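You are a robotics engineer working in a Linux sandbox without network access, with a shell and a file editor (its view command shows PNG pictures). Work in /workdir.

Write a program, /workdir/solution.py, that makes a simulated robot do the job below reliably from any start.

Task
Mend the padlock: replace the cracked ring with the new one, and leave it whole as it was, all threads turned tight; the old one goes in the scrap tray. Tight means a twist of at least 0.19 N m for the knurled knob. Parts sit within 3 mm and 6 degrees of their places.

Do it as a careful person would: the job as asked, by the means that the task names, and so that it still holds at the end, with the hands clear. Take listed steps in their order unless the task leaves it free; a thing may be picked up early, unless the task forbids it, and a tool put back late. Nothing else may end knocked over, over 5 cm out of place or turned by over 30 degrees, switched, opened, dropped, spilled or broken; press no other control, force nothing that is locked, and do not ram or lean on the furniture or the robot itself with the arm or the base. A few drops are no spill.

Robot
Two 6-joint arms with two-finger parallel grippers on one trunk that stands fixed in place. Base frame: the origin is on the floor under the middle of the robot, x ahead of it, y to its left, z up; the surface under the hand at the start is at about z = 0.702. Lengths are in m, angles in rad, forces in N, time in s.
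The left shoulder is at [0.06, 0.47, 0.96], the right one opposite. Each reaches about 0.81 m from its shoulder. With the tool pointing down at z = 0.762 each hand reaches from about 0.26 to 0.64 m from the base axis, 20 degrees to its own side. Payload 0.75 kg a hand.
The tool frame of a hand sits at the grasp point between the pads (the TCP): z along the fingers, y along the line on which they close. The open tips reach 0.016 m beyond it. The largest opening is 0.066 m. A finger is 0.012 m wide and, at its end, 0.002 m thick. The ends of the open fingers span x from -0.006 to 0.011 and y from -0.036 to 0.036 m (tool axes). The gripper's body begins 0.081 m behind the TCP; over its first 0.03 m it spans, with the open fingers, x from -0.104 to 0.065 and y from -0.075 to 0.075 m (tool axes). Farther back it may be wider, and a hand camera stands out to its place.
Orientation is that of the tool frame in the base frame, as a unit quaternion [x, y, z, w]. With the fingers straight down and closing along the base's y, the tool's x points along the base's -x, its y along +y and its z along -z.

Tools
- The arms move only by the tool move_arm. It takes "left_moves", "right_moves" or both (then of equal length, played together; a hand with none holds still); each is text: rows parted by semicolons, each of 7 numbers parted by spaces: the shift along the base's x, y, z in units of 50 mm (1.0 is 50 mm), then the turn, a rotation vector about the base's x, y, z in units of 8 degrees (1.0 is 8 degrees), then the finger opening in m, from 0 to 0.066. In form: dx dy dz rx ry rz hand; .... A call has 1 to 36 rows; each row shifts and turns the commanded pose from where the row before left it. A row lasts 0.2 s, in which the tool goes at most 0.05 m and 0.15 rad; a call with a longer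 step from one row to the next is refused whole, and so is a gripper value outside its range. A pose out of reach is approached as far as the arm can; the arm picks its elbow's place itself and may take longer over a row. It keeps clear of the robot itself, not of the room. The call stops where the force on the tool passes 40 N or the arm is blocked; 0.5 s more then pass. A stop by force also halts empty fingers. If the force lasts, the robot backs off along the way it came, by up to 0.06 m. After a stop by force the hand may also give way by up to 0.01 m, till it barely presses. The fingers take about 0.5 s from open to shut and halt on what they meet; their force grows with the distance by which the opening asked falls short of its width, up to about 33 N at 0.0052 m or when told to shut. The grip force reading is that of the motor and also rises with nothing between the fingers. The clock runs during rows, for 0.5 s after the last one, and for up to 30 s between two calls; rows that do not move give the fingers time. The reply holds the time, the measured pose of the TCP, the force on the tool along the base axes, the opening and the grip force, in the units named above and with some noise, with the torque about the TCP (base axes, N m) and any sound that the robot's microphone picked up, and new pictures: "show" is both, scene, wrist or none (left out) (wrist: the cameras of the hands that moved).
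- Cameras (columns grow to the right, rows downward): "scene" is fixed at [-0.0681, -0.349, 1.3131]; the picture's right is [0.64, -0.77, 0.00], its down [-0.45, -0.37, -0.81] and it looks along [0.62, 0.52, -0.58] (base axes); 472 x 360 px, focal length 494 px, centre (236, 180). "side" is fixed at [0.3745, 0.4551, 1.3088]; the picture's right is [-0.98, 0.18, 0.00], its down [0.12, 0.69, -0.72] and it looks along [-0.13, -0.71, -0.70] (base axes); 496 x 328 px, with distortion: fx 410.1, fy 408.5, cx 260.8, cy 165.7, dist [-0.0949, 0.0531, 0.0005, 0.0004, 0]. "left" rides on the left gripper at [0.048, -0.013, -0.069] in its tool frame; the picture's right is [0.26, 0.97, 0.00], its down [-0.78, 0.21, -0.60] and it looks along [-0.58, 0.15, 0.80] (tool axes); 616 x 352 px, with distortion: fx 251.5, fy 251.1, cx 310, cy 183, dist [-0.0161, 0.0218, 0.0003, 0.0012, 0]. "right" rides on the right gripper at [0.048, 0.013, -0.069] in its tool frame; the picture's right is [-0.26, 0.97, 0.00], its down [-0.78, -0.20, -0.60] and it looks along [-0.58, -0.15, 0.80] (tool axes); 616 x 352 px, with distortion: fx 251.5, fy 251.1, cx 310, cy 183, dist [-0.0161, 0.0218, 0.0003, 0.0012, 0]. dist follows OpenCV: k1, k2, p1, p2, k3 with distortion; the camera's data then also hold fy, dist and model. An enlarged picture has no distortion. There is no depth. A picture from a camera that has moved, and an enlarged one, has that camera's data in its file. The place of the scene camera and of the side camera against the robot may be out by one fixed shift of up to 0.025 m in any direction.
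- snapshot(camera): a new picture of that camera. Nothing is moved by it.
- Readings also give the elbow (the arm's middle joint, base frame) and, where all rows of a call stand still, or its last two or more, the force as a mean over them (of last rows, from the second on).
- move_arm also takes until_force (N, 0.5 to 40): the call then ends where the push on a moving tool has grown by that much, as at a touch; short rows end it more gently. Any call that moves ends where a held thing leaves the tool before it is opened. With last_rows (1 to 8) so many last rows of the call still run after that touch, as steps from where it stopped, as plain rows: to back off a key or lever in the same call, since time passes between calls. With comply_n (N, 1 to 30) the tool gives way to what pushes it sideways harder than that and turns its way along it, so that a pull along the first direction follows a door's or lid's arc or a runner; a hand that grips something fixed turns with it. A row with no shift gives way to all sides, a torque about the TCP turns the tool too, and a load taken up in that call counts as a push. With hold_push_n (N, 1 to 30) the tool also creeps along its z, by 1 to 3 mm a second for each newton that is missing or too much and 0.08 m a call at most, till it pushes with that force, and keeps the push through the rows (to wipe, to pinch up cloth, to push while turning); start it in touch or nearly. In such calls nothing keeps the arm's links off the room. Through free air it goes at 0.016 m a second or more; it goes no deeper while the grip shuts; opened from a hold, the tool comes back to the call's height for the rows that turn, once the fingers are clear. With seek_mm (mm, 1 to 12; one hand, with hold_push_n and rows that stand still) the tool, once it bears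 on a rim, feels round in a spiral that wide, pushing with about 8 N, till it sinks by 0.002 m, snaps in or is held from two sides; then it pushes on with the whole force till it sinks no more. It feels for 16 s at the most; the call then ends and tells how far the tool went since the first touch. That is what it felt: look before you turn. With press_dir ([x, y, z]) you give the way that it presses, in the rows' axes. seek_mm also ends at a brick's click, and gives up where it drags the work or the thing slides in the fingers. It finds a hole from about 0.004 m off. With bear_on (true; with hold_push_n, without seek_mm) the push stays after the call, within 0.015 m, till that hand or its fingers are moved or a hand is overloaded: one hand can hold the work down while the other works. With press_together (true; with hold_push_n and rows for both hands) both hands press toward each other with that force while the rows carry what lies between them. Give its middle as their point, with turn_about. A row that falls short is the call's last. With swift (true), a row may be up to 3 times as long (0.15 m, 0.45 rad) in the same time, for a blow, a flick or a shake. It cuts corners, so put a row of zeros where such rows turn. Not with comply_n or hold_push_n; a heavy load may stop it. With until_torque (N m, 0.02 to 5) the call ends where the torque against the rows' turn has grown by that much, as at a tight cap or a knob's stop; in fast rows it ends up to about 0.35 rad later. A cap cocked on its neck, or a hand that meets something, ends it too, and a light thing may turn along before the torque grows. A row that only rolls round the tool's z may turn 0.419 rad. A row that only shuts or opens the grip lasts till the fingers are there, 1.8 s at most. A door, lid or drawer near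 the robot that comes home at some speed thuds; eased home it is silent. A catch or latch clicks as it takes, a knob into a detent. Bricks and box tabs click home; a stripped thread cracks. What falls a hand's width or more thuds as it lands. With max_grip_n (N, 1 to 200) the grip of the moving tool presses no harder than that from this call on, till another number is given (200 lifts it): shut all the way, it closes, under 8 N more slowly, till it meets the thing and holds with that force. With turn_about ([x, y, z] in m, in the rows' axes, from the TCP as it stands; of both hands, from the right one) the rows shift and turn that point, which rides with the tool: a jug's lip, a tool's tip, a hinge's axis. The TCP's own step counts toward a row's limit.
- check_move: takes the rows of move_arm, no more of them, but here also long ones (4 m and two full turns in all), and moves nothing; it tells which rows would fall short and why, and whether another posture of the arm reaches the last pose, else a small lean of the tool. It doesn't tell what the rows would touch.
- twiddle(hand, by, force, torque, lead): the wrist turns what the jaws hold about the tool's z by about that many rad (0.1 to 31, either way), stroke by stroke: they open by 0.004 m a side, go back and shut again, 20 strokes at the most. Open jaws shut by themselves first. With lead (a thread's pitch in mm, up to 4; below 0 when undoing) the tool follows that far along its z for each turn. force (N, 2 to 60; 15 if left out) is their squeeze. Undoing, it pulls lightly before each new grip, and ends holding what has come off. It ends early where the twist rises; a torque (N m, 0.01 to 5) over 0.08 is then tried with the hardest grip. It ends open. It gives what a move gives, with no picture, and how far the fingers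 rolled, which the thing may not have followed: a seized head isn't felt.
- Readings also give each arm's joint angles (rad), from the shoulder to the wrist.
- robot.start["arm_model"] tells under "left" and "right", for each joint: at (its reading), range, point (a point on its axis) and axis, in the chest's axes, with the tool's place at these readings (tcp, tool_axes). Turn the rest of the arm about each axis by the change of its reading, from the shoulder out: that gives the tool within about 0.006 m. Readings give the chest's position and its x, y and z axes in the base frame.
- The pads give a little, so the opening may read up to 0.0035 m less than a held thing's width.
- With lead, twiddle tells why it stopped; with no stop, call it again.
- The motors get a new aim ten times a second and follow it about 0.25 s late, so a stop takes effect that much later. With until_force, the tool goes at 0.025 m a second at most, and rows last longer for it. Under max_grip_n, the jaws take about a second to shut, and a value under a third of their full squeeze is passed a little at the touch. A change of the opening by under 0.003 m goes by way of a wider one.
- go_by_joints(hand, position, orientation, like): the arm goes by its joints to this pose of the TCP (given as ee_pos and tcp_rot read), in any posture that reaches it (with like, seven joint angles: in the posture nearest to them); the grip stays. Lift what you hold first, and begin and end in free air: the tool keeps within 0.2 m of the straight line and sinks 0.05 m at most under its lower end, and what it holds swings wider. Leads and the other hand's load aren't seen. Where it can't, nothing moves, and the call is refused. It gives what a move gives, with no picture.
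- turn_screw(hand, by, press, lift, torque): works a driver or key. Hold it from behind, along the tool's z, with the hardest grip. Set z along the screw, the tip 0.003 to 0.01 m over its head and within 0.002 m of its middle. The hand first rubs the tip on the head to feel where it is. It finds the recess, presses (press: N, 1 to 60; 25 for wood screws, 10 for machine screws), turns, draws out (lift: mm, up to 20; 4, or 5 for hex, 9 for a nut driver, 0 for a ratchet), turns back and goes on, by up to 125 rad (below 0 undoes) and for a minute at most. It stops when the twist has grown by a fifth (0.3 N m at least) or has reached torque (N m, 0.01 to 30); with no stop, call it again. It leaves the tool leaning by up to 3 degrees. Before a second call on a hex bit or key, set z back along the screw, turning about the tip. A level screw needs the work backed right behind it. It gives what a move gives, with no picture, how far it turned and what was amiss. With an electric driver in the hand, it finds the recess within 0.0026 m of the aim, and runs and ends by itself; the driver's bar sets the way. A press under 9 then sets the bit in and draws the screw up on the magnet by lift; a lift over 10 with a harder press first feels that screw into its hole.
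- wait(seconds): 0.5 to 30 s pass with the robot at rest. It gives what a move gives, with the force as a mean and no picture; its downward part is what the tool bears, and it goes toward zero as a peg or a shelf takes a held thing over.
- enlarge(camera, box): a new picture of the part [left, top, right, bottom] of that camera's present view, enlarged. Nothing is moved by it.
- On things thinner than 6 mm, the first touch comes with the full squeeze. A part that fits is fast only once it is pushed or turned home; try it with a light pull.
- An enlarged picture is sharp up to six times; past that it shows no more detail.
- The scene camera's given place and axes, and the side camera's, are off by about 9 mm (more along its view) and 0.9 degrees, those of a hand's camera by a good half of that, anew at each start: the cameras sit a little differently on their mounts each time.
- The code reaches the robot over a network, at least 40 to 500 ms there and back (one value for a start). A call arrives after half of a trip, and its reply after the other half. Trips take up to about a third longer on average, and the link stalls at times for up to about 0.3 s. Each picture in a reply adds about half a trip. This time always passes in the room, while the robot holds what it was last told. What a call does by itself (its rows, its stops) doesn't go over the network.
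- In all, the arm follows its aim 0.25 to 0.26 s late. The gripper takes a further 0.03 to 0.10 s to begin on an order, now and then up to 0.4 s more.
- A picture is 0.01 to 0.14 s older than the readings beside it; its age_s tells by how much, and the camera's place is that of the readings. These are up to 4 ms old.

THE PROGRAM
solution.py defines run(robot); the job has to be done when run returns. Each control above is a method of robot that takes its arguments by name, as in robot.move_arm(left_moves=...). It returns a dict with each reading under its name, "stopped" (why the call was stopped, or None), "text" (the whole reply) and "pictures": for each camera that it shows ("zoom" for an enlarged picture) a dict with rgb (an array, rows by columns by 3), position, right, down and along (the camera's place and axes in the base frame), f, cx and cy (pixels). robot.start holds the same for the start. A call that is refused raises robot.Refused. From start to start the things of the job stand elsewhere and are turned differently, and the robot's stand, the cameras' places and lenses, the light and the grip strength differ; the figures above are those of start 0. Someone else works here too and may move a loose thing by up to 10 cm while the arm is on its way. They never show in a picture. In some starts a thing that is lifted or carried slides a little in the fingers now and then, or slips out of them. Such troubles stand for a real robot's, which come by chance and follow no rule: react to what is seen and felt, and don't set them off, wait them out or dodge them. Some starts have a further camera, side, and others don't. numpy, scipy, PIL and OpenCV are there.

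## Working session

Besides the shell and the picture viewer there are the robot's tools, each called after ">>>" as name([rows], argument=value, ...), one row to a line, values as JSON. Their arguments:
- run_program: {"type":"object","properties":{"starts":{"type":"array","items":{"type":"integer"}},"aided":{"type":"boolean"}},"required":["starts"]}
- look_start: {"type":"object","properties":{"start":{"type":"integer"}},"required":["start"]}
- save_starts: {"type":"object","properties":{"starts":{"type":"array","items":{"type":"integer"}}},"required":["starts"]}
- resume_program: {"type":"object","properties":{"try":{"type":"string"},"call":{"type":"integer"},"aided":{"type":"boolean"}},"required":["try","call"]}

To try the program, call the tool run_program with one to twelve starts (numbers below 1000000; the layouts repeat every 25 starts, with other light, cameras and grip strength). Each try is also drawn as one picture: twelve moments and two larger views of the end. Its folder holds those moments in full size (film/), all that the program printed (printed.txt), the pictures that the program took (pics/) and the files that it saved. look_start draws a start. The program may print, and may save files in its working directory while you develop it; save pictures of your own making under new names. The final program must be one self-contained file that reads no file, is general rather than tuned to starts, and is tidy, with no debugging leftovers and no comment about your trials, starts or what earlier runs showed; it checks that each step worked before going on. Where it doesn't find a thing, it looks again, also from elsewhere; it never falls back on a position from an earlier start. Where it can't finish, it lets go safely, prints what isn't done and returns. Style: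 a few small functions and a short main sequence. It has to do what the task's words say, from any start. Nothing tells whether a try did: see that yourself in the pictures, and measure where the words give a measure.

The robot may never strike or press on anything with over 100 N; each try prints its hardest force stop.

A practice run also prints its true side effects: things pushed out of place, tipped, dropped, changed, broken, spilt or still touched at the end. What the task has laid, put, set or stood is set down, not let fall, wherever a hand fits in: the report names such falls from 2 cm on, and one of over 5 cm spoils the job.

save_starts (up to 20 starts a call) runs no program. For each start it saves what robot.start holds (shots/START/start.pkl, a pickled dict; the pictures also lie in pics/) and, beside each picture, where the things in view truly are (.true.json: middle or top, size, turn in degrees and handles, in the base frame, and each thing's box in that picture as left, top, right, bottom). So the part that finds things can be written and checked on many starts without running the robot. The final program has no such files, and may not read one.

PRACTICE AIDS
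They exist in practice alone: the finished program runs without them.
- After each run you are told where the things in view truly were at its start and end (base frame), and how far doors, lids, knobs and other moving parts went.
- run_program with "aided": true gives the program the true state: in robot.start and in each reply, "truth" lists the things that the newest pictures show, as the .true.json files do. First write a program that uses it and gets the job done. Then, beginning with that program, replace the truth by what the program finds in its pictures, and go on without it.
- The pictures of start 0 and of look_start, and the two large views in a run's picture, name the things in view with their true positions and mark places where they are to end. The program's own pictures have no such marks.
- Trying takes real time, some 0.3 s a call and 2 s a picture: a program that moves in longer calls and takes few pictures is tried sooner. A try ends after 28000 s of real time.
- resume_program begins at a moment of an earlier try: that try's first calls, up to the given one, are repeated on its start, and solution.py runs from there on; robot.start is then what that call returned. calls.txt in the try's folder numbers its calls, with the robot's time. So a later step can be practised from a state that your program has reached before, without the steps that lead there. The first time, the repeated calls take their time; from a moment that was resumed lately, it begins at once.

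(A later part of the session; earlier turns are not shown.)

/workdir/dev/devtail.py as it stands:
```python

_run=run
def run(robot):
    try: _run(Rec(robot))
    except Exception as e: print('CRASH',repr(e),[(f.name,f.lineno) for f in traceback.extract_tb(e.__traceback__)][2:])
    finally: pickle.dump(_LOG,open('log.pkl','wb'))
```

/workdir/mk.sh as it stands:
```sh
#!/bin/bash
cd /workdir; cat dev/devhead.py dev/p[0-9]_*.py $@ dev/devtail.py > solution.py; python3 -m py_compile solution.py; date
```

```bash
cd /workdir && cat dev/p4_bench.py
```

```text
# ---------------------------------------------------------------- the bench: what lies where

HOVER = 0.038
ABOUT = np.arange(-180, 180, 15) * DEG
FLAT = spread(.005, .005, .0004, .005, .005, .1)
ROLLING = [spun(yaw) @ pitched(tilt * DEG) for tilt, step in ((0, 24), (22, 3), (60, 2), (90, 1), (120, 2), (158, 3), (180, 24))
           for yaw in ABOUT[::step]]
LYING = [spun(yaw) for yaw in ABOUT]
LEANING = [T @ pose(turn=turn) for T in LYING[::2] for turn in ([0, .5, 0], [0, -.5, 0], [0, 1.1, 0], [0, -1.1, 0], [.7, 0, 0], [-.7, 0, 0])]
AGAIN = spread(.002, .002, .002, .04, .04, .04)
ASKEW = spread(.005, .005, .005, .2, .2, .2)
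GRIPPED = spread(.003, .001, .003, .02, .1, .03)


class Thing:
    """A loose thing. Its seat is its pose on the padlock; held is its pose in the tool frame while it is gripped."""

    def __init__(self, name, shape, seat=(0, 0, 0), pinch=(0, 0, 0), turns=np.arange(0, 360, 6) * DEG):
        self.name, self.shape, self.held, self.lost, self.read = name, shape, None, False, False
        self.seat = self.pose = pose(np.array(seat) * MM)
        self.leeway, self.least_credit = 1.5 * MM + shape.size[2] / 13, 0.3 if shape is KNOB else 0.42
        self.attitudes = {TRAY: LYING, PLATE: LYING + LEANING}.get(shape, ROLLING)
        self.grasp = DOWN @ pose(np.array(pinch) * -MM)
        self.grasps = np.array([spun(turn) @ pitched(pitch) @ self.grasp @ pose([0, 0, -4 * MM * abs(np.sin(2 * pitch))])
                                for turn in turns for pitch in np.arange(-180, 180, 5) * DEG])

    def distance_from(self, bodies):
        theirs = np.vstack([carry(T, shape.points) for shape, T, *_ in bodies])
        return min(distance(carry(self.pose, self.shape.points), bodies).min(), distance(theirs, [(self.shape, self.pose)]).min())


@functools.lru_cache(8)
def hand_points(opening):
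    """Points all over the fingers, the gripper's body, the box on its back, the wrist and the camera, in the tool frame."""
    points = [carry(at, np.linspace(shape.points[:, None], shape.points, 7).reshape(-1, 3)) for shape, at in fingers(opening)]
    blocks = (np.mgrid[-52:66:13, -75:76:15, -111:-80:30], np.mgrid[-106:-60:14, -30:31:15, -141:-80:60],
              np.mgrid[-40:41:80, -40:41:80, -240:-139:50], np.mgrid[36:73:12, -36:37:12, -55:-54])
    return np.unique(np.vstack(points + [grid.reshape(3, -1).T * MM for grid in blocks]).round(4), axis=0)


class Bench:
    """What is known of the things on the table, kept up to date by looking from the working arm."""

    def __init__(self, robot):
        self.robot, self.arms, self.frame = robot, [Arm(robot, name) for name in ('left', 'right')], np.eye(4)
        self.arm, self.seeks, self.blocked, self.troubled = None, 0, [], False
        self.knob, self.plate, self.old, self.new, self.tray = self.things = [
            Thing('knob', KNOB, (0, 0, 80), (0.8, 0, 9)), Thing('end plate', PLATE, (19, 0, 65), (3.5, 0, 14), (0, np.pi)),
            Thing('cracked ring', RING, (0, 0, 54), (3.5, 0, 13.5)), Thing('new ring', RING, (0, 0, 54), (3.5, 0, 13)),
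            Thing('scrap tray', TRAY)]

    @property
    def load(self):
        return [thing for thing in self.things if thing.held is not None]

    @property
    def free_arms(self):
        return [self.arm] if self.load else self.arms

    def hand_and_load(self, opening):
        """Points all over the hand and what it holds, in the tool frame."""
        loads = [carry(t.held, t.shape.points * [k, k, 1.5]) for t in self.load for k in (.2, .6, 1)]
        return np.vstack([hand_points(opening)] + loads)

    def bodies(self, *without):
        """Shape, pose and margin of everything on the table but the given things."""
        for thing in self.load:
            thing.pose = self.arm.tool @ thing.held
        loose = [(shape, t.pose, MM * (4 if shape in TRAY_WALLS else 1)) for t in self.things if not t.lost and t not in without
                 for shape in (TRAY_WALLS + [TRAY_FLOOR] if t is self.tray else [t.shape])]
        return loose + [(shape, self.frame, 0.5 * MM) for shape in FRAME if FRAME not in without]

    def clearance(self, tool, points, *without):
        """Room between points on the tool and all but the given things; more is asked for far from the fingertips."""
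        placed = carry(tool, points)
        low = placed[:, 2] < max(0.115, placed[:, 2].min() + MM)
        room = distance(placed[low], self.bodies(*without) + GROUND) - 7 * MM * ramp(points[low, 2], .01, -.04)
        return min(room.min(), distance(placed, [(SHELF, np.eye(4)), (TRUNK, inv(self.arms[0].board))]).min())

    def fits(self, arm, tool, thing, gape, room):
        """Whether the hand has that room at a pose, opened by gape more than the thing, and the arm can take it there."""
        return self.clearance(tool, hand_points(thing.shape.size[1] + gape), thing) > room and arm.inverse(tool) is not None

    def sunk(self, thing, T):
        """The pose T, let down from a little higher onto what is under it."""
        T, bodies, sole = raised(T, 0.02), self.bodies(thing) + GROUND, thing.shape.points @ T[:3, :3].T * [0.8, 0.8, 1]
        for _ in range(20):
            T = raised(T, -max(distance(T[:3, 3] + sole, bodies).min(), 0))
        return T

    def rest(self, thing, T):
        """The pose T, laid flat or on its side, whichever is nearer, on what is under it."""
        axis, tilt = np.cross([0, 0, 1], T[:3, 2]), lean(T)
        return self.sunk(thing, moved(T, np.r_[0, 0, 0, axis / (norm(axis) + 1e-9) * (round(tilt / QUARTER) * QUARTER - tilt)]))

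    def solid(self, thing, T):
        """From 1 where a thing at pose T just touches other things to 0 where it floats or reaches into them."""
        room = distance(carry(T, np.vstack([thing.shape.points, thing.shape.core])), self.bodies(thing) + GROUND).min()
        return ramp(room, -6 * MM, -3.5 * MM) * ramp(room, 9 * MM, 5 * MM)

    def travel(self, T):
        """Go to T by the joints, rising as far as the things on the way need."""
        arm, goal = self.arm, self.arm.reach(T)
        arm.renew_aim()
        points = self.hand_and_load(max(arm.opening, arm.grip))
        way, up, lifts = np.linspace(arm.q, goal, 25), np.array([0, -.012, 0, 0, .012, 0]), np.zeros(25)
        for k, q in enumerate(way):
            while lifts[k] < 40 and self.clearance(arm.tool_at(q + lifts[k] * up), points, *self.load) < 8 * MM:
                lifts[k] += 1
        lifts = np.max([np.r_[lifts[1:], 0], lifts, np.r_[0, lifts[:-1]]], axis=0)
        lifts = np.minimum(np.maximum.accumulate(lifts), np.maximum.accumulate(lifts[::-1])[::-1])
        way = np.vstack([arm.q, way + lifts[:, None] * up, goal])
        steps = np.array([gap(arm.tool_at(a), arm.tool_at(b)) for a, b in zip(way, way[1:])])
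        rows = np.r_[0, np.cumsum(np.maximum(norm(steps[:, :3], axis=1) / .022, norm(steps[:, 3:], axis=1) / .11) + 1e-6)]
        at = np.r_[np.arange(rows[-1] - .75, 0, -1)[::-1], max(rows[-1] - .25, 0), rows[-1]]
        arm.follow(np.transpose([np.interp(at, rows, joint) for joint in way.T]))

    def viewpoint(self, arm, point, away, azimuth):
        """Cost and tool pose of the arm's best view down onto a point from one side, the fingers at least that far away."""
        tools = np.array([pose(point, [0, 0, yaw]) @ pitched(tilt) @ DOWN @ pose([side * far - .02, 0, -far]) for yaw in ABOUT
                          for tilt in np.arange(-40, 41, 8) * DEG for far in (away, away + .04, away + .08) for side in (0, .4)])
        rays = (tools @ arm.mount)[:, :3, 3] - point
        off = norm(rays / norm(rays, axis=1)[:, None] - (spun(azimuth) @ pitched(28 * DEG))[:3, 2], axis=1)
        cost = np.where(rays[:, 2] > 0.6 * norm(rays, axis=1), 0.5 * arm.effort(tools) + 2 * off + 4 * norm(rays, axis=1), np.inf)
        for k in np.argsort(cost)[:np.isfinite(cost).sum()]:
            sight = distance(np.linspace(point, point + rays[k], 30)[8:], self.bodies(*self.things)).min()
            if sight > 0.015 < self.clearance(tools[k], self.hand_and_load(OPEN), *self.load) and arm.inverse(tools[k]) is not None:
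                return cost[k] + (arm is not self.arm), tools[k]
        return np.inf, None

    def face(self, point, away, azimuth):
        """Turn a hand's camera on a point from one side; gives whether that could be done."""
        options = [(*self.viewpoint(arm, point, away, azimuth), arm) for arm in self.free_arms]
        _, tool, arm = min(options, key=lambda option: option[0])
        if tool is not None:
            self.employ(arm)
            arm.grip = 0 if self.load else OPEN
            self.travel(tool)
        return tool is not None

    def look(self):
        """A whole picture from the hand, with the arm's errors and the pose of the padlock's frame corrected by it."""
        pic = self.arm.picture()
        if self.arm.sight_board(pic, self.bodies()) or self.arm.regain_board(pic, self.bodies()):
            self.arm.posed(pic, self.bodies(FRAME))
            step, _, share = fit(pic, [(s, np.eye(4)) for s in FRAME], self.frame, spread(.001, .001, *[1e-5] * 3, .02), 4)
            if share > 0.6:
                self.frame = self.frame @ pose(step[:3], step[3:])
            NOTE('frame', T=self.frame, share=share)  #dev
        return pic

    def close_up(self, thing, at, fill):
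        """A picture in which a thing at a place fills about that much of the height, as far as enlarging helps."""
        pic = self.look()
        zoom = min(fill * norm(pic.pose[:3, 3] - at) * pic.size[1] / pic.f / (0.085 if thing is self.knob else thing.shape.size[0]), 2.5)
        return self.arm.posed(self.arm.picture(at, zoom) if zoom > 1.25 else pic, self.bodies(thing))

    def note(self, thing, T, pics):
        """Take a thing to be at pose T, where the pictures have shown it."""
        lettered = read_letters(pics, T, thing.read and not thing.lost) if thing is self.new else None
        thing.pose, thing.read, thing.lost = T if lettered is None else lettered, lettered is not None, False
        if thing is self.new and cracked(pics[-1], T):
            self.old.pose, self.new.pose = self.new.pose, self.old.pose
            self.old.held, self.new.held, self.new.lost = self.new.held, None, True
            raise Trouble('the ring taken for the new one is the cracked one')

    def inspect(self, thing, doubt=FLAT):
        """Correct the pose of a thing; the farther it seems from where it should be, the clearer it has to show."""
        self.bodies()
        pic = self.close_up(thing, thing.pose[:3, 3], 0.6)
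        doubt, axes = (doubt, np.eye(4)) if thing.held is None else (GRIPPED, self.arm.tool)
        fits = [refine(pic, thing.shape, T, doubt, 10, axes) for T in (thing.pose, slide(pic, thing.shape, thing.pose, 7 * MM))]
        scores = [credit(pic, thing.shape, T, 0)[0] - 0.2 * ramp(norm(gap(thing.pose, T)[:3]), 4 * MM, 0.01) for T in fits]
        NOTE('inspect', thing=thing.name, step=gap(thing.pose, fits[np.argmax(scores)]), share=max(scores), T=fits[np.argmax(scores)])  #dev
        if max(scores) < thing.least_credit:
            thing.lost = True
            raise Trouble('the %s is not where it should be' % thing.name)
        self.note(thing, fits[np.argmax(scores)], [pic])
        if thing.held is not None:
            thing.held = inv(self.arm.tool) @ thing.pose
            NOTE('held', step=gap(inv(thing.grasp), thing.held))  #dev

    def identify(self, thing, pics, at):
        """Credit and pose of the thing near a place, in whatever attitude, as all the pictures together show it best."""
        shape, fits = thing.shape, []
        starts = [self.sunk(thing, pose(at) @ turn) for turn in thing.attitudes] + [self.frame @ thing.seat]
        for pic in pics:
            others = [other for other in pics if other is not pic]
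            seeds = [refine(pic, shape, slide(pic, shape, T, 0.028), ASKEW) for T in starts]
            for T in sorted(seeds, key=lambda seed: -credit(pic, shape, seed)[0])[:5]:
                ray = gap(T, pic.pose)[:3] * np.linspace(-0.12, 0.12, 41)[:, None]
                depths = sum(credit(other, shape, T, blur=MM, shifts=ray) for other in others) - norm(ray, axis=1)
                T, score = pose(ray[depths.argmax()]) @ T, 0
                for view in *others, pic:
                    T = refine(view, shape, T, AGAIN, 5)
                    score += credit(view, shape, T)[0] / len(pics)
                fits.append((score * self.solid(thing, T), T))
        score, T = max(fits, key=lambda found: found[0])
        flat = self.rest(thing, T)
        return score, flat if norm(gap(T, flat) / ([3 * MM] * 3 + [6 * DEG] * 3)) < 1 else T

    def seek(self, thing, at):
        """Look at a place from three sides; gives whether the thing is there."""
        pics = []
        for azimuth in np.arange(3) * 120 * DEG + self.seeks:
            if self.face(at, 0.03 + thing.shape.size[0], azimuth):
                pics.append(self.close_up(thing, at, 0.35))
        self.seeks += 1
        if len(pics) < 2:
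            return False
        SEEK(self, thing, pics, at)  #dev
        score, T = self.identify(thing, pics, at)
        NOTE('inspect', thing=thing.name, share=score, T=T)  #dev
        if score > thing.least_credit + 0.1:
            self.note(thing, T, pics)
        return not thing.lost

    def likely(self, thing, pics):
        """The few likeliest poses of a thing on the table."""
        turns = ABOUT / 2 if thing in (self.plate, self.tray) else [0]
        return itertools.islice(match(pics, thing.shape, [0, 0, 4 * MM], (.25, .35), turns), 4)

    def guesses(self, thing):
        """Where to look for a lost thing: under its last place, then where views from high up suggest, then on the padlock."""
        if thing.pose is not None:
            yield thing.pose
        for arm in self.free_arms:
            self.employ(arm)
            pics, arm.grip = [], 0 if self.load else OPEN
            for tool, earlier in zip(self.lookout(arm), arm.views):
                self.travel(tool)
                pics.append(arm.posed(self.look(), self.bodies()))
                pics[-1].earlier = arm.posed(earlier, arm.viewed)
            SEEK(self, thing, pics, None)  #dev
            yield from self.likely(thing, pics)
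            yield raised(self.plate.seat, 0.01)

    def find(self, thing):
        """Search for a thing if it is lost."""
        if thing.lost and thing.held is None:
            if not any(self.seek(thing, self.sunk(thing, guess)[:3, 3]) for guess in self.guesses(thing)):
                raise Trouble('the %s is not to be found' % thing.name)

    def lookout(self, arm):
        """Tool poses high over the board from which an arm's camera sees all round it."""
        side = np.sign(arm.shoulder[1])
        back = arm.shoulder * [1, 1, 0] * max(1 - 0.6 / norm(arm.shoulder[:2]), 0)
        return [hand(back + [x, y * side, z], yaw * DEG * side)
                for x, y, z, yaw in ((-.1, .01, .2, -15), (-.03, .02, .15, 70), (-.03, .06, .15, -100))]

    def retire(self):
        """Take both hands well clear of the table."""
        if self.arm:
            self.travel(self.lookout(self.arm)[0])
        for arm in self.arms:
            arm.jump(arm.reach(inv(arm.board) @ hand([.33, .42 * np.sign(arm.pivots[0][1]), 1.03])))
        self.arm = None

    def employ(self, arm):
        """Bring this arm over the board, with the other out of the way."""
        if arm is not self.arm:
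            self.retire()
            arm.jump(arm.reach(self.lookout(arm)[0]))
            self.arm = arm
        if not arm.views:
            self.calibrate(arm)

    def calibrate(self, arm):
        """Learn an arm's errors from views of its fingers and of the board; the views are kept to show later changes."""
        views, doubt = [], None
        for tool in self.lookout(arm):
            self.travel(tool)
            views.append(arm.picture())
            if doubt is None:
                arm.sight_fingers(views[0])
                doubt = arm.doubt
                arm.sight_board(views[0], [], 25, 25 * MM)
        for reach in (16, 8):
            self.sketch(views)
            arm.doubt = doubt
            seen = [arm.sight_board(pic, self.bodies(), reach) for pic in views]
        NOTE('calibrated', seen=seen)  #dev
        if not any(seen):
            raise Trouble('the %s hand does not see the board' % arm.name)
        arm.views, arm.viewed = views, self.bodies()

    def sketch(self, pics):
        """Note the likeliest places of tray and new ring, unless an arm has looked the board over already."""
        for thing in () if any(arm.views for arm in self.arms) else (self.tray, self.new):
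            thing.pose = next(self.likely(thing, [self.arm.posed(pic, self.bodies(thing)) for pic in pics]), None)
            thing.lost = thing.pose is None

    def survey(self):
        """Find the board from all cameras, then the tray and the new ring from the nearer hand."""
        if self.arm:
            self.retire()
        pics = [Picture(self.robot.snapshot(camera=name)['pictures'][name])
                for name in ('scene', 'side') if name in self.robot.start['pictures']]
        for arm in self.arms:
            arm.assume(np.eye(4))
            pics.append(arm.picture())
        board = next(match(pics, BOARD, [.45, 0, .712], (.35, .35), np.arange(-90, 90, 6) * DEG), None)
        if board is None:
            self.retire()
            raise Trouble('the board is not to be seen')
        for arm in self.arms:
            arm.assume(board)
        self.arms.sort(key=lambda arm: norm(arm.shoulder))
        self.employ(self.arms[0])
        for thing in self.tray, self.new:
            thing.lost = True
            self.find(thing)
        return True
```

```bash
cd /workdir && head -c 29000 dev/p5_job.py
```

```text
# ---------------------------------------------------------------- handling

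GAPE = 14 * MM          # how much wider than a thing the fingers come down round it
RELEASE = 6 * MM        # and how much wider they open to let it go
ROOM = 1.5 * MM         # what the fingers keep from other things
PLATE_WEIGHT = 1.7      # N


def easiest(bench, arm, thing, tools, cost, gape, room):
    """The first pose of the cheapest row of tool poses at all of which the arm's hand fits, or None."""
    cost = cost + arm.effort(tools).sum(axis=1) + 0.02 * norm(tools[:, 0] - arm.tool, axis=(1, 2))
    for row in tools[np.argsort(cost)[:min(np.isfinite(cost).sum(), 800)]]:
        if all(bench.fits(arm, tool, thing, gape, room) for tool in row):
            return row[0]
    return None


def choose_grasp(bench, thing, goal):
    """Employ an arm that can take a thing and give its tool pose; if there is one, a grasp that also suits the goal."""
    ways = ([thing.pose, goal], [thing.pose])[goal is None:]
    for room, places, arm, gape in itertools.product((ROOM, 0, -ROOM), ways, bench.arms, (GAPE, RELEASE)):
        tool = easiest(bench, arm, thing, np.array(places) @ thing.grasps[:, None], -1.5 * lean(thing.grasps), gape, room)
        if tool is not None:
            bench.employ(arm)
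            arm.grip = thing.shape.size[1] + gape
            return tool
    thing.lost = True
    raise Trouble('the %s cannot be reached' % thing.name)


def approach(bench, thing, choose):
    """Hover over the tool pose that choose gives, if any, and look at the thing, till that pose stays as it is."""
    tool = choose()
    for looks in range(4):
        if tool is None or looks and norm(gap(bench.arm.tool, raised(tool, HOVER)) * [1, 1, .2, .03, .03, .03]) < 0.012:
            return tool
        before = thing.pose
        bench.travel(raised(tool, HOVER))
        bench.inspect(thing)
        change = gap(before, thing.pose)
        tool = thing.pose @ inv(before) @ tool if looks and norm(change * [1, 1, 1, .03, .03, .03]) < 3 * MM else choose()
    raise Trouble('the %s is not seen clearly' % thing.name)


def close_on(arm, thing, tool):
    """Come down round a thing and shut the fingers; they have to stay at its height and as far apart as it is wide."""
    arm.settle(raised(tool, thing.shape.size[2] + 3 * MM), 2 * MM, 5 * MM)
    arm.settle(tool, level=thing.leeway - MM)
    arm.set_grip(0)
    NOTE('closed', miss=gap(arm.tool, tool), opening=arm.opening)  #dev
    if not holds(arm, thing) or abs(gap(arm.tool, tool)[2]) > thing.leeway:
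        raise Trouble('the fingers did not meet the %s squarely' % thing.name)


def holds(arm, thing):
    return abs(arm.opening - thing.shape.size[1]) < 4.5 * MM


def take_hold(bench, thing):
    thing.held = inv(bench.arm.tool) @ thing.pose
    thing.held[1, 3], bench.arm.burden = 0, PLATE_WEIGHT * (thing is bench.plate)


def on_padlock(bench, thing):
    return thing.distance_from(bench.bodies(*bench.things)) < 0.01


def in_tray(bench, thing):
    return distance(thing.pose[:3, 3], [(TRAY, bench.tray.pose)]) < 0


def comes_off(bench, thing):
    """Pull lightly on a thing gripped on the padlock till it rises; if the padlock's weight hangs on it, let it back."""
    arm, start = bench.arm, bench.arm.tool
    if not on_padlock(bench, thing):
        return True
    for height in range(5 if thing is bench.knob else 13, 18, 4):
        arm.glide(raised(start, height * MM), free=False)
        NOTE('pull', step=gap(start, arm.tool), pull=arm.pull)  #dev
        if arm.pull > 4.8 + arm.burden / 2:
            break
        if gap(start, arm.tool)[2] > 4 * MM:
            return True
    arm.settle(start)
    return False


def lift(bench, thing):
    bench.arm.glide(raised(bench.arm.tool, HOVER - 8 * MM * on_padlock(bench, thing)), 0.03)
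    NOTE('lifted', pull=bench.arm.pull)  #dev
    bench.inspect(thing)


def hemmed_in(bench, thing):
    return all(easiest(bench, arm, thing, thing.pose @ thing.grasps[:, None], 0, RELEASE, ROOM) is None for arm in bench.arms)


def make_room(bench, thing):
    """Lay by a loose part that leaves the fingers no room beside a thing."""
    for other in bench.knob, bench.plate, bench.old, bench.new:
        loose = not (other is thing or other.lost or bench.load or on_padlock(bench, other))
        near = loose and other.distance_from([(thing.shape, thing.pose)]) < 0.01
        if near and hemmed_in(bench, thing) and not hemmed_in(bench, other):
            pick(bench, other)
    for other in bench.load:
        lay_by(bench, other)


def pick(bench, thing, goal=None):
    """Take a thing and lift it clear, unless it is in the hand already."""
    if thing.held is None:
        make_room(bench, thing)
        tool = approach(bench, thing, lambda: choose_grasp(bench, thing, goal))
        NOTE('pick', T=thing.pose, tool=tool)  #dev
        close_on(bench.arm, thing, tool)
        take_hold(bench, thing)
        if not comes_off(bench, thing):
            thing.held = None
            raise Trouble('the %s sticks' % thing.name)
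        lift(bench, thing)


def let_go(bench, thing):
    """Open the fingers, draw back, and see where the thing has come to lie."""
    arm = bench.arm
    thing.pose, thing.held = bench.rest(thing, arm.tool @ thing.held), None
    arm.set_grip(arm.opening + (GAPE if bench.fits(arm, raised(arm.tool, 4 * MM), thing, GAPE, 0) else RELEASE))
    arm.glide(raised(arm.tool, HOVER))
    if not thing.lost:
        bench.inspect(thing)


def stances(thing):
    """Poses in which the hand can stand the held thing on the origin so that it is plain how it comes to lie."""
    poses = np.array([spun(yaw) @ pitched(tilt) @ DOWN @ thing.held for yaw in ABOUT for tilt in np.arange(-45, 50, 5) * DEG])
    poses[:, :3, 3] = np.outer((poses[:, 2, :3] @ thing.shape.points.T).min(axis=1), [0, 0, -1])
    return poses[(abs(poses[:, 2, 2]) > 0.88) | (abs(poses[:, 2, 2]) < 0.06)]


def choose_place(bench, thing, places, cost, gape, room):
    """Tool pose that brings the held thing, as upright as may be, to the best of the given poses; or None."""
    tools = places @ inv(thing.held)
    return easiest(bench, bench.arm, thing, tools.reshape(-1, 1, 4, 4), (cost + 5 * lean(places)).ravel(), gape, room)


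def set_down(bench, thing, tool):
    """Lower the held thing and let it go. If it touches too early, another place is tried; if there too, it has slid in the grip."""
    NOTE('set down', T=tool @ thing.held, tool=tool)  #dev
    bench.arm.settle(raised(tool, 22 * MM), 2 * MM, 4 * MM)
    bench.arm.glide(raised(tool, 8 * MM))
    if bench.arm.lower(raised(tool, -MM)) > 7 * MM and not thing.lost:
        bench.blocked.append((thing.shape, tool @ thing.held))
        thing.lost = True
        raise Trouble('the %s touches down too early' % thing.name)
    let_go(bench, thing)


def lay_by(bench, thing, taker=None):
    """Set the held thing down on a free part of the board, within reach of the arm that is to take it.

    A place where it could not be turned upright is not used again."""
    cell, grid = 5 * MM, square(0.2, 5 * MM)
    taken = bench.bodies(thing) + bench.blocked + GROUND[:1] + [(TRAY, bench.tray.pose)] * (not bench.tray.lost)
    room = np.minimum(distance(grid + [0, 0, cell], taken), (BOARD.size / 2 - abs(grid))[..., :2].min(axis=-1) + cell)
    room -= thing.shape.size[1] / 2
    spots = grid[::2, ::2][room[::2, ::2] > 6 * MM]
    places = np.array([pose(spot) for spot in spots])[:, None] @ stances(thing)
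    ends = [places[..., :2, 3] + places[..., :2, 0] * side * np.diff(thing.shape.size[:2]) / 2 for side in (1, -1)]
    room = np.min([room[tuple(np.moveaxis(np.rint(end / cell).astype(int) + len(grid) // 2, -1, 0))] for end in ends], axis=0)
    shoulder = (taker or bench.arms[0]).shoulder
    remote = norm(spots, axis=1) + ramp(norm((spots - shoulder)[:, :2], axis=1), 0.55, 0.7)
    facing = places[..., :2, 2] @ shoulder[:2]
    cost = np.where(room > 6 * MM, (0.5 + lean(places)) * ramp(room, 0.025, 0) + remote[:, None] - facing, np.inf)
    for margin, gape in itertools.product((ROOM, 0, -ROOM), (GAPE + RELEASE, RELEASE)):
        tool = choose_place(bench, thing, places, cost, gape, margin)
        if tool is not None:
            if lean(tool @ thing.held) > 1:
                bench.blocked.append((thing.shape, tool @ thing.held))
            bench.travel(raised(tool, HOVER))
            return set_down(bench, thing, tool)
    bench.blocked.clear()
    raise Trouble('there is no room to set the %s down' % thing.name)


def held_squarely(knob):
    """Whether the knob's axis is about that of the wrist; if so, the two are taken to be parallel from here on."""
    squarely = lean(knob.held) > 175 * DEG and abs(knob.held[0, 3] - MM) < 2.5 * MM
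    if squarely:
        knob.held = pose(knob.held[:3, 3]) @ DOWN
    return squarely


def slip_on(bench, thing, seat, within=3 * MM):
    """Lower the held thing over the spindle to its seat, feeling round where it bears on something."""
    arm, clear = bench.arm, STUD_TOP + thing.shape.size[2] / 2 - seat[2, 3] + 4.5 * MM
    bench.travel(raised(seat, clear + 12 * MM) @ inv(thing.held))
    bench.inspect(thing)
    if thing is bench.knob and not held_squarely(thing):
        raise Trouble('the knob has turned in the fingers')
    tool = bench.frame @ seat @ inv(thing.held)
    arm.settle(raised(tool, clear), 0.7 * MM)
    for radius in (0, 3, 4, 5, 6, 6):
        if radius:
            arm.stir(tool, radius * MM)
        if arm.lower(tool) < within:
            return
    bench.look(); scene(bench)  #dev
    thing.lost = True
    raise Trouble('the %s does not go over the spindle' % thing.name)


def recover(bench):
    """After a trouble: see whether the hand still holds its load and can take it along, and draw back."""
    arm = bench.arm
    for thing in bench.load:
        if not (holds(arm, thing) and comes_off(bench, thing)):
            thing.pose, thing.held, thing.lost = arm.tool @ thing.held, None, True
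    if not bench.load:
        arm.set_grip(min(arm.opening + RELEASE, OPEN))
    for _ in range(2 * (arm.tool[2, 3] < 0.13)):
        arm.nudge(np.r_[0, 0, 0.022, 0, 0, 0], free=False)
    arm.renew_aim()


# ---------------------------------------------------------------- the thread

STROKE = 5.2                        # rad that the wrist rolls at a go
RISE = 1.25 * MM * STROKE / (2 * np.pi)
THREAD = 8 * MM                     # how far the knob runs on the spindle
TIGHT = 0.19 + 0.1                  # N m, with what the wrist's friction adds to the reading
STIFF = 0.11                        # and what a knob that runs freely stays under
UPRIGHT = spread(*[.002] * 3, *[1e-4] * 3)


def on_spindle(knob):
    return knob.held is None and norm(gap(knob.pose, raised(knob.seat, THREAD / 2))[:3]) < THREAD and lean(knob.pose) < 0.2


def on_knob(bench, at, roll):
    """Tool pose that grips the upright knob at a place, the wrist rolled that far."""
    outward = at - bench.arm.shoulder
    return pose(at, [0, 0, np.arctan2(outward[1], outward[0]) + roll]) @ bench.knob.grasp


def grip_knob(bench, roll):
    """Grip the knob on the spindle with the wrist rolled that far."""
    bench.employ(bench.arms[0])
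    arm, knob = bench.arm, bench.knob
    arm.grip, knob.pose = KNOB.size[1] + GAPE, pose(knob.pose[:3, 3])
    above = raised(on_knob(bench, knob.pose[:3, 3], roll), 0.03)
    if norm(gap(arm.tool, above)[:3]) < 0.012 and lean(arm.tool) > 175 * DEG:
        arm.roll((arm.inverse(above) - arm.q) @ arm.leftward)
    else:
        bench.travel(above)
    bench.inspect(knob, UPRIGHT)
    close_on(arm, knob, on_knob(bench, knob.pose[:3, 3], roll))
    if arm.opening < KNOB.size[1] - 2.5 * MM:
        raise Trouble('the fingertips are not on the rim of the knob')


def leave_knob(arm):
    above = raised(arm.tool, 0.03)
    arm.roll(0)
    arm.set_grip(KNOB.size[1] + GAPE)
    arm.glide(above)
    arm.renew_aim()


def wandered(arm, start):
    """Whether the fingers have slid sideways, as they do on a knob that doesn't turn with them."""
    return norm(gap(start, arm.tool)[:2]) > 4 * MM


def unscrew(bench, knob):
    for strokes in range(14):
        grip_knob(bench, -STROKE / 2)
        arm, start = bench.arm, bench.arm.tool
        arm.roll(0.4, pace=0.1)
        NOTE('loosen', twist=arm.twist, step=gap(start, arm.tool))  #dev
        if -arm.twist < STIFF and not wandered(arm, start):
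            arm.roll(STROKE - 0.4)
            knob.pose = raised(knob.pose, RISE)
            take_hold(bench, knob)
            if (gap(knob.seat, knob.pose)[2] > THREAD + 0.4 * MM or strokes > 9) and comes_off(bench, knob):
                return lift(bench, knob)
            knob.held = None
        leave_knob(arm)
    raise Trouble('the knob does not come off')


def start_thread(bench, knob):
    pick(bench, knob)
    if knob.lost or not held_squarely(knob):
        return lay_by(bench, knob)
    slip_on(bench, knob, on_knob(bench, knob.seat[:3, 3] + [0, 0, THREAD], STROKE / 2) @ inv(knob.grasp), 1.5 * MM)
    bench.arm.roll(-STROKE, pressing=True)
    knob.pose = bench.arm.tool @ knob.held
    NOTE('started', T=knob.pose)  #dev
    if norm(gap(bench.frame @ knob.seat, knob.pose)[:3]) < THREAD + 0.5 * MM or not comes_off(bench, knob):
        knob.held = None
        leave_knob(bench.arm)


def tighten(arm):
    """Turn the gripped knob on in steps, small ones once it resists; gives whether four readings showed it tight."""
    start, twists, turned = arm.tool, [0] * 4, 0
    while turned < STROKE and sorted(twists)[-4] < TIGHT and not wandered(arm, start):
        step = 0.02 if max(twists[-5:]) > STIFF else 0.18
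        arm.send([arm.aim - step * arm.leftward] * 2)
        twists.append(arm.twist)
        turned += step
    NOTE('twists', twists=np.round(twists[4:], 2).tolist(), step=gap(start, arm.tool))  #dev
    return sorted(twists)[-4] >= TIGHT


def wind_on(bench, knob):
    """Turn the knob on, stroke by stroke, till it is tight."""
    for _ in range(14):
        grip_knob(bench, STROKE / 2)
        far = knob.pose[2, 3] - knob.seat[2, 3] > 2.6 * RISE
        bench.arm.roll(-STROKE * far, until_torque=STIFF)
        tight = not far and tighten(bench.arm)
        leave_knob(bench.arm)
        if tight:
            return
    raise Trouble('the knob does not get tight')


# ---------------------------------------------------------------- the steps; each is repeated till it sees its work done

def set_aside(bench, thing):
    bench.find(thing)
    if thing.held is None and thing.pose[2, 3] < 15 * MM and not in_tray(bench, thing):
        return True
    if thing is bench.knob and on_spindle(thing):
        unscrew(bench, thing)
    pick(bench, thing)
    lay_by(bench, thing)


def scrap(bench, ring):
    def place():
        return choose_place(bench, ring, pose(carry(tray.pose, [0, 0, -6 * MM])) @ stances(ring), 0, RELEASE, ROOM)

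    tray = bench.tray
    bench.find(tray)
    bench.find(ring)
    if ring.held is None and in_tray(bench, ring):
        return True
    pick(bench, ring, None if on_padlock(bench, ring) else pose(gap(ring.pose, tray.pose)[:3]) @ ring.pose)
    tool = approach(bench, tray, place)
    if tool is None:
        return lay_by(bench, ring, min(bench.arms, key=lambda arm: norm(arm.shoulder - tray.pose[:3, 3])))
    set_down(bench, ring, tool)


def fit_on(bench, thing):
    bench.find(thing)
    miss = gap(thing.pose, bench.frame @ thing.seat)
    NOTE('seated', miss=miss)  #dev
    if thing.held is None and norm(miss[:3]) < 2.5 * MM and norm(miss[3:]) < 3 * DEG:
        return True
    pick(bench, thing, raised(thing.seat, 2 * MM))
    tool = thing.seat @ inv(thing.held)
    if thing.lost or lean(tool) < 122 * DEG or not bench.fits(bench.arm, raised(tool, 4 * MM), thing, RELEASE, -ROOM):
        return lay_by(bench, thing)
    slip_on(bench, thing, thing.seat)
    let_go(bench, thing)
    for azimuth in (180, 100, 260):
        if thing is bench.new and not thing.read and bench.face(thing.pose[:3, 3], 0.05, azimuth * DEG):
            bench.inspect(thing)


def screw_on(bench, knob):
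    bench.find(knob)
    if not on_spindle(knob):
        return start_thread(bench, knob)
    wind_on(bench, knob)
    bench.inspect(knob, UPRIGHT)
    return gap(knob.seat, knob.pose)[2] < 2.5 * MM


def look_over(bench, ring):
    for thing in bench.tray, ring:
        if not (thing.lost or bench.load) and bench.face(thing.pose[:3, 3], 0.1, 0):
            bench.inspect(thing)
    return scrap(bench, ring)


def scene(b,p=(0,0,.07),cam='scene',z=6):  #dev
    pic=Picture(b.robot.start['pictures'][cam]);u=pic.project(carry(b.arm.board,p));W,H=pic.size  #dev
    b.robot.enlarge(camera=cam,box=[int(u[0]-W/2/z),int(u[1]-H/2/z),int(u[0]+W/2/z),int(u[1]+H/2/z)])  #dev


def withdraw(bench):
    for thing in bench.load:
        lay_by(bench, thing)
    bench.retire()
    return True


def persist(bench, step, *things):
    """Repeat a step till it finds its work done; gives whether it did. Troubles and searches wear the patience too."""
    patience = 50 + bench.seeks
    while patience > bench.seeks:
        NOTE('STEP', step=step.__name__, thing=' '.join(t.name for t in things)); SAVE(bench, step, things)  #dev
        try:
            if bench.troubled and bench.arm:
                recover(bench)
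            bench.troubled = False
            if step(bench, *things):
                return True
            patience -= 2
        except (Trouble, bench.robot.Refused) as trouble:
            print('Trouble: %s' % trouble)
            NOTE('TROUBLE', why=str(trouble))  #dev
            bench.troubled, patience = True, patience - 3
    return False


def run(robot):
    bench = Bench(robot)
    RESTORE(bench)  #dev
    job = [('find the parts', Bench.survey),
           ('take off the knob', set_aside, bench.knob),
           ('take off the end plate', set_aside, bench.plate),
           ('scrap the cracked ring', scrap, bench.old),
           ('fit the new ring', fit_on, bench.new),
           ('put the end plate back', fit_on, bench.plate),
           ('screw the knob tight', screw_on, bench.knob),
           ('see that the cracked ring is still in the tray', look_over, bench.old)]
    while SKIP(job[0][1], job[0][2:]): job.pop(0)  #dev
    while job and persist(bench, *job[0][1:]):
        job.pop(0)
    persist(bench, withdraw)
    print('Not done: ' + ', '.join(words for words, *_ in job) if job else 'The padlock is mended.')
```

```bash
cd /workdir && tail -c +29001 dev/p5_job.py
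```

```text
(no output)
```

```bash
cd /workdir && ./mk.sh && mkdir -p dev/v43 && cp dev/p[0-9]_*.py dev/v43/ && cat dev/x6.py
```

```text
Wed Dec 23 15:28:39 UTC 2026
# practice only: drop the load at random moments
import sys as _s
_send=Arm.send;_init=Bench.__init__;_D={'n':0}
def _i(b,r):
    _init(b,r);_D['b']=b;_D['rng']=np.random.default_rng(int(abs(r.start['left_ee_pos'][0]*1e4+r.start['right_ee_pos'][1]*1e6))+SEED)
Bench.__init__=_i
def _sd(a,aims,**o):
    b=_D['b'];f=_s._getframe();names=[]
    while f: names.append(f.f_code.co_name);f=f.f_back
    if b.load and _D['n']<DROPS and ('travel' in names or 'lift' in names) and _D['rng'].random()<len(aims)/RATE*(1.3 if b.load[0] is b.plate else 1):
        _D['n']+=1;k=_D['rng'].integers(1,len(aims)+1);_send(a,aims[:k]);a.grip=a.opening+.008;_send(a,[a.aim]);a.grip=0;_send(a,[a.aim]);a.aim=a.read+a.sag;a.jump(a.q)
        raise Trouble('DROPPED %s at %s'%(b.load[0].name,(a.tool[:3,3]*1000).round()))
    _send(a,aims,**o)
Arm.send=_sd
SEED=2;DROPS=3;RATE=90
```

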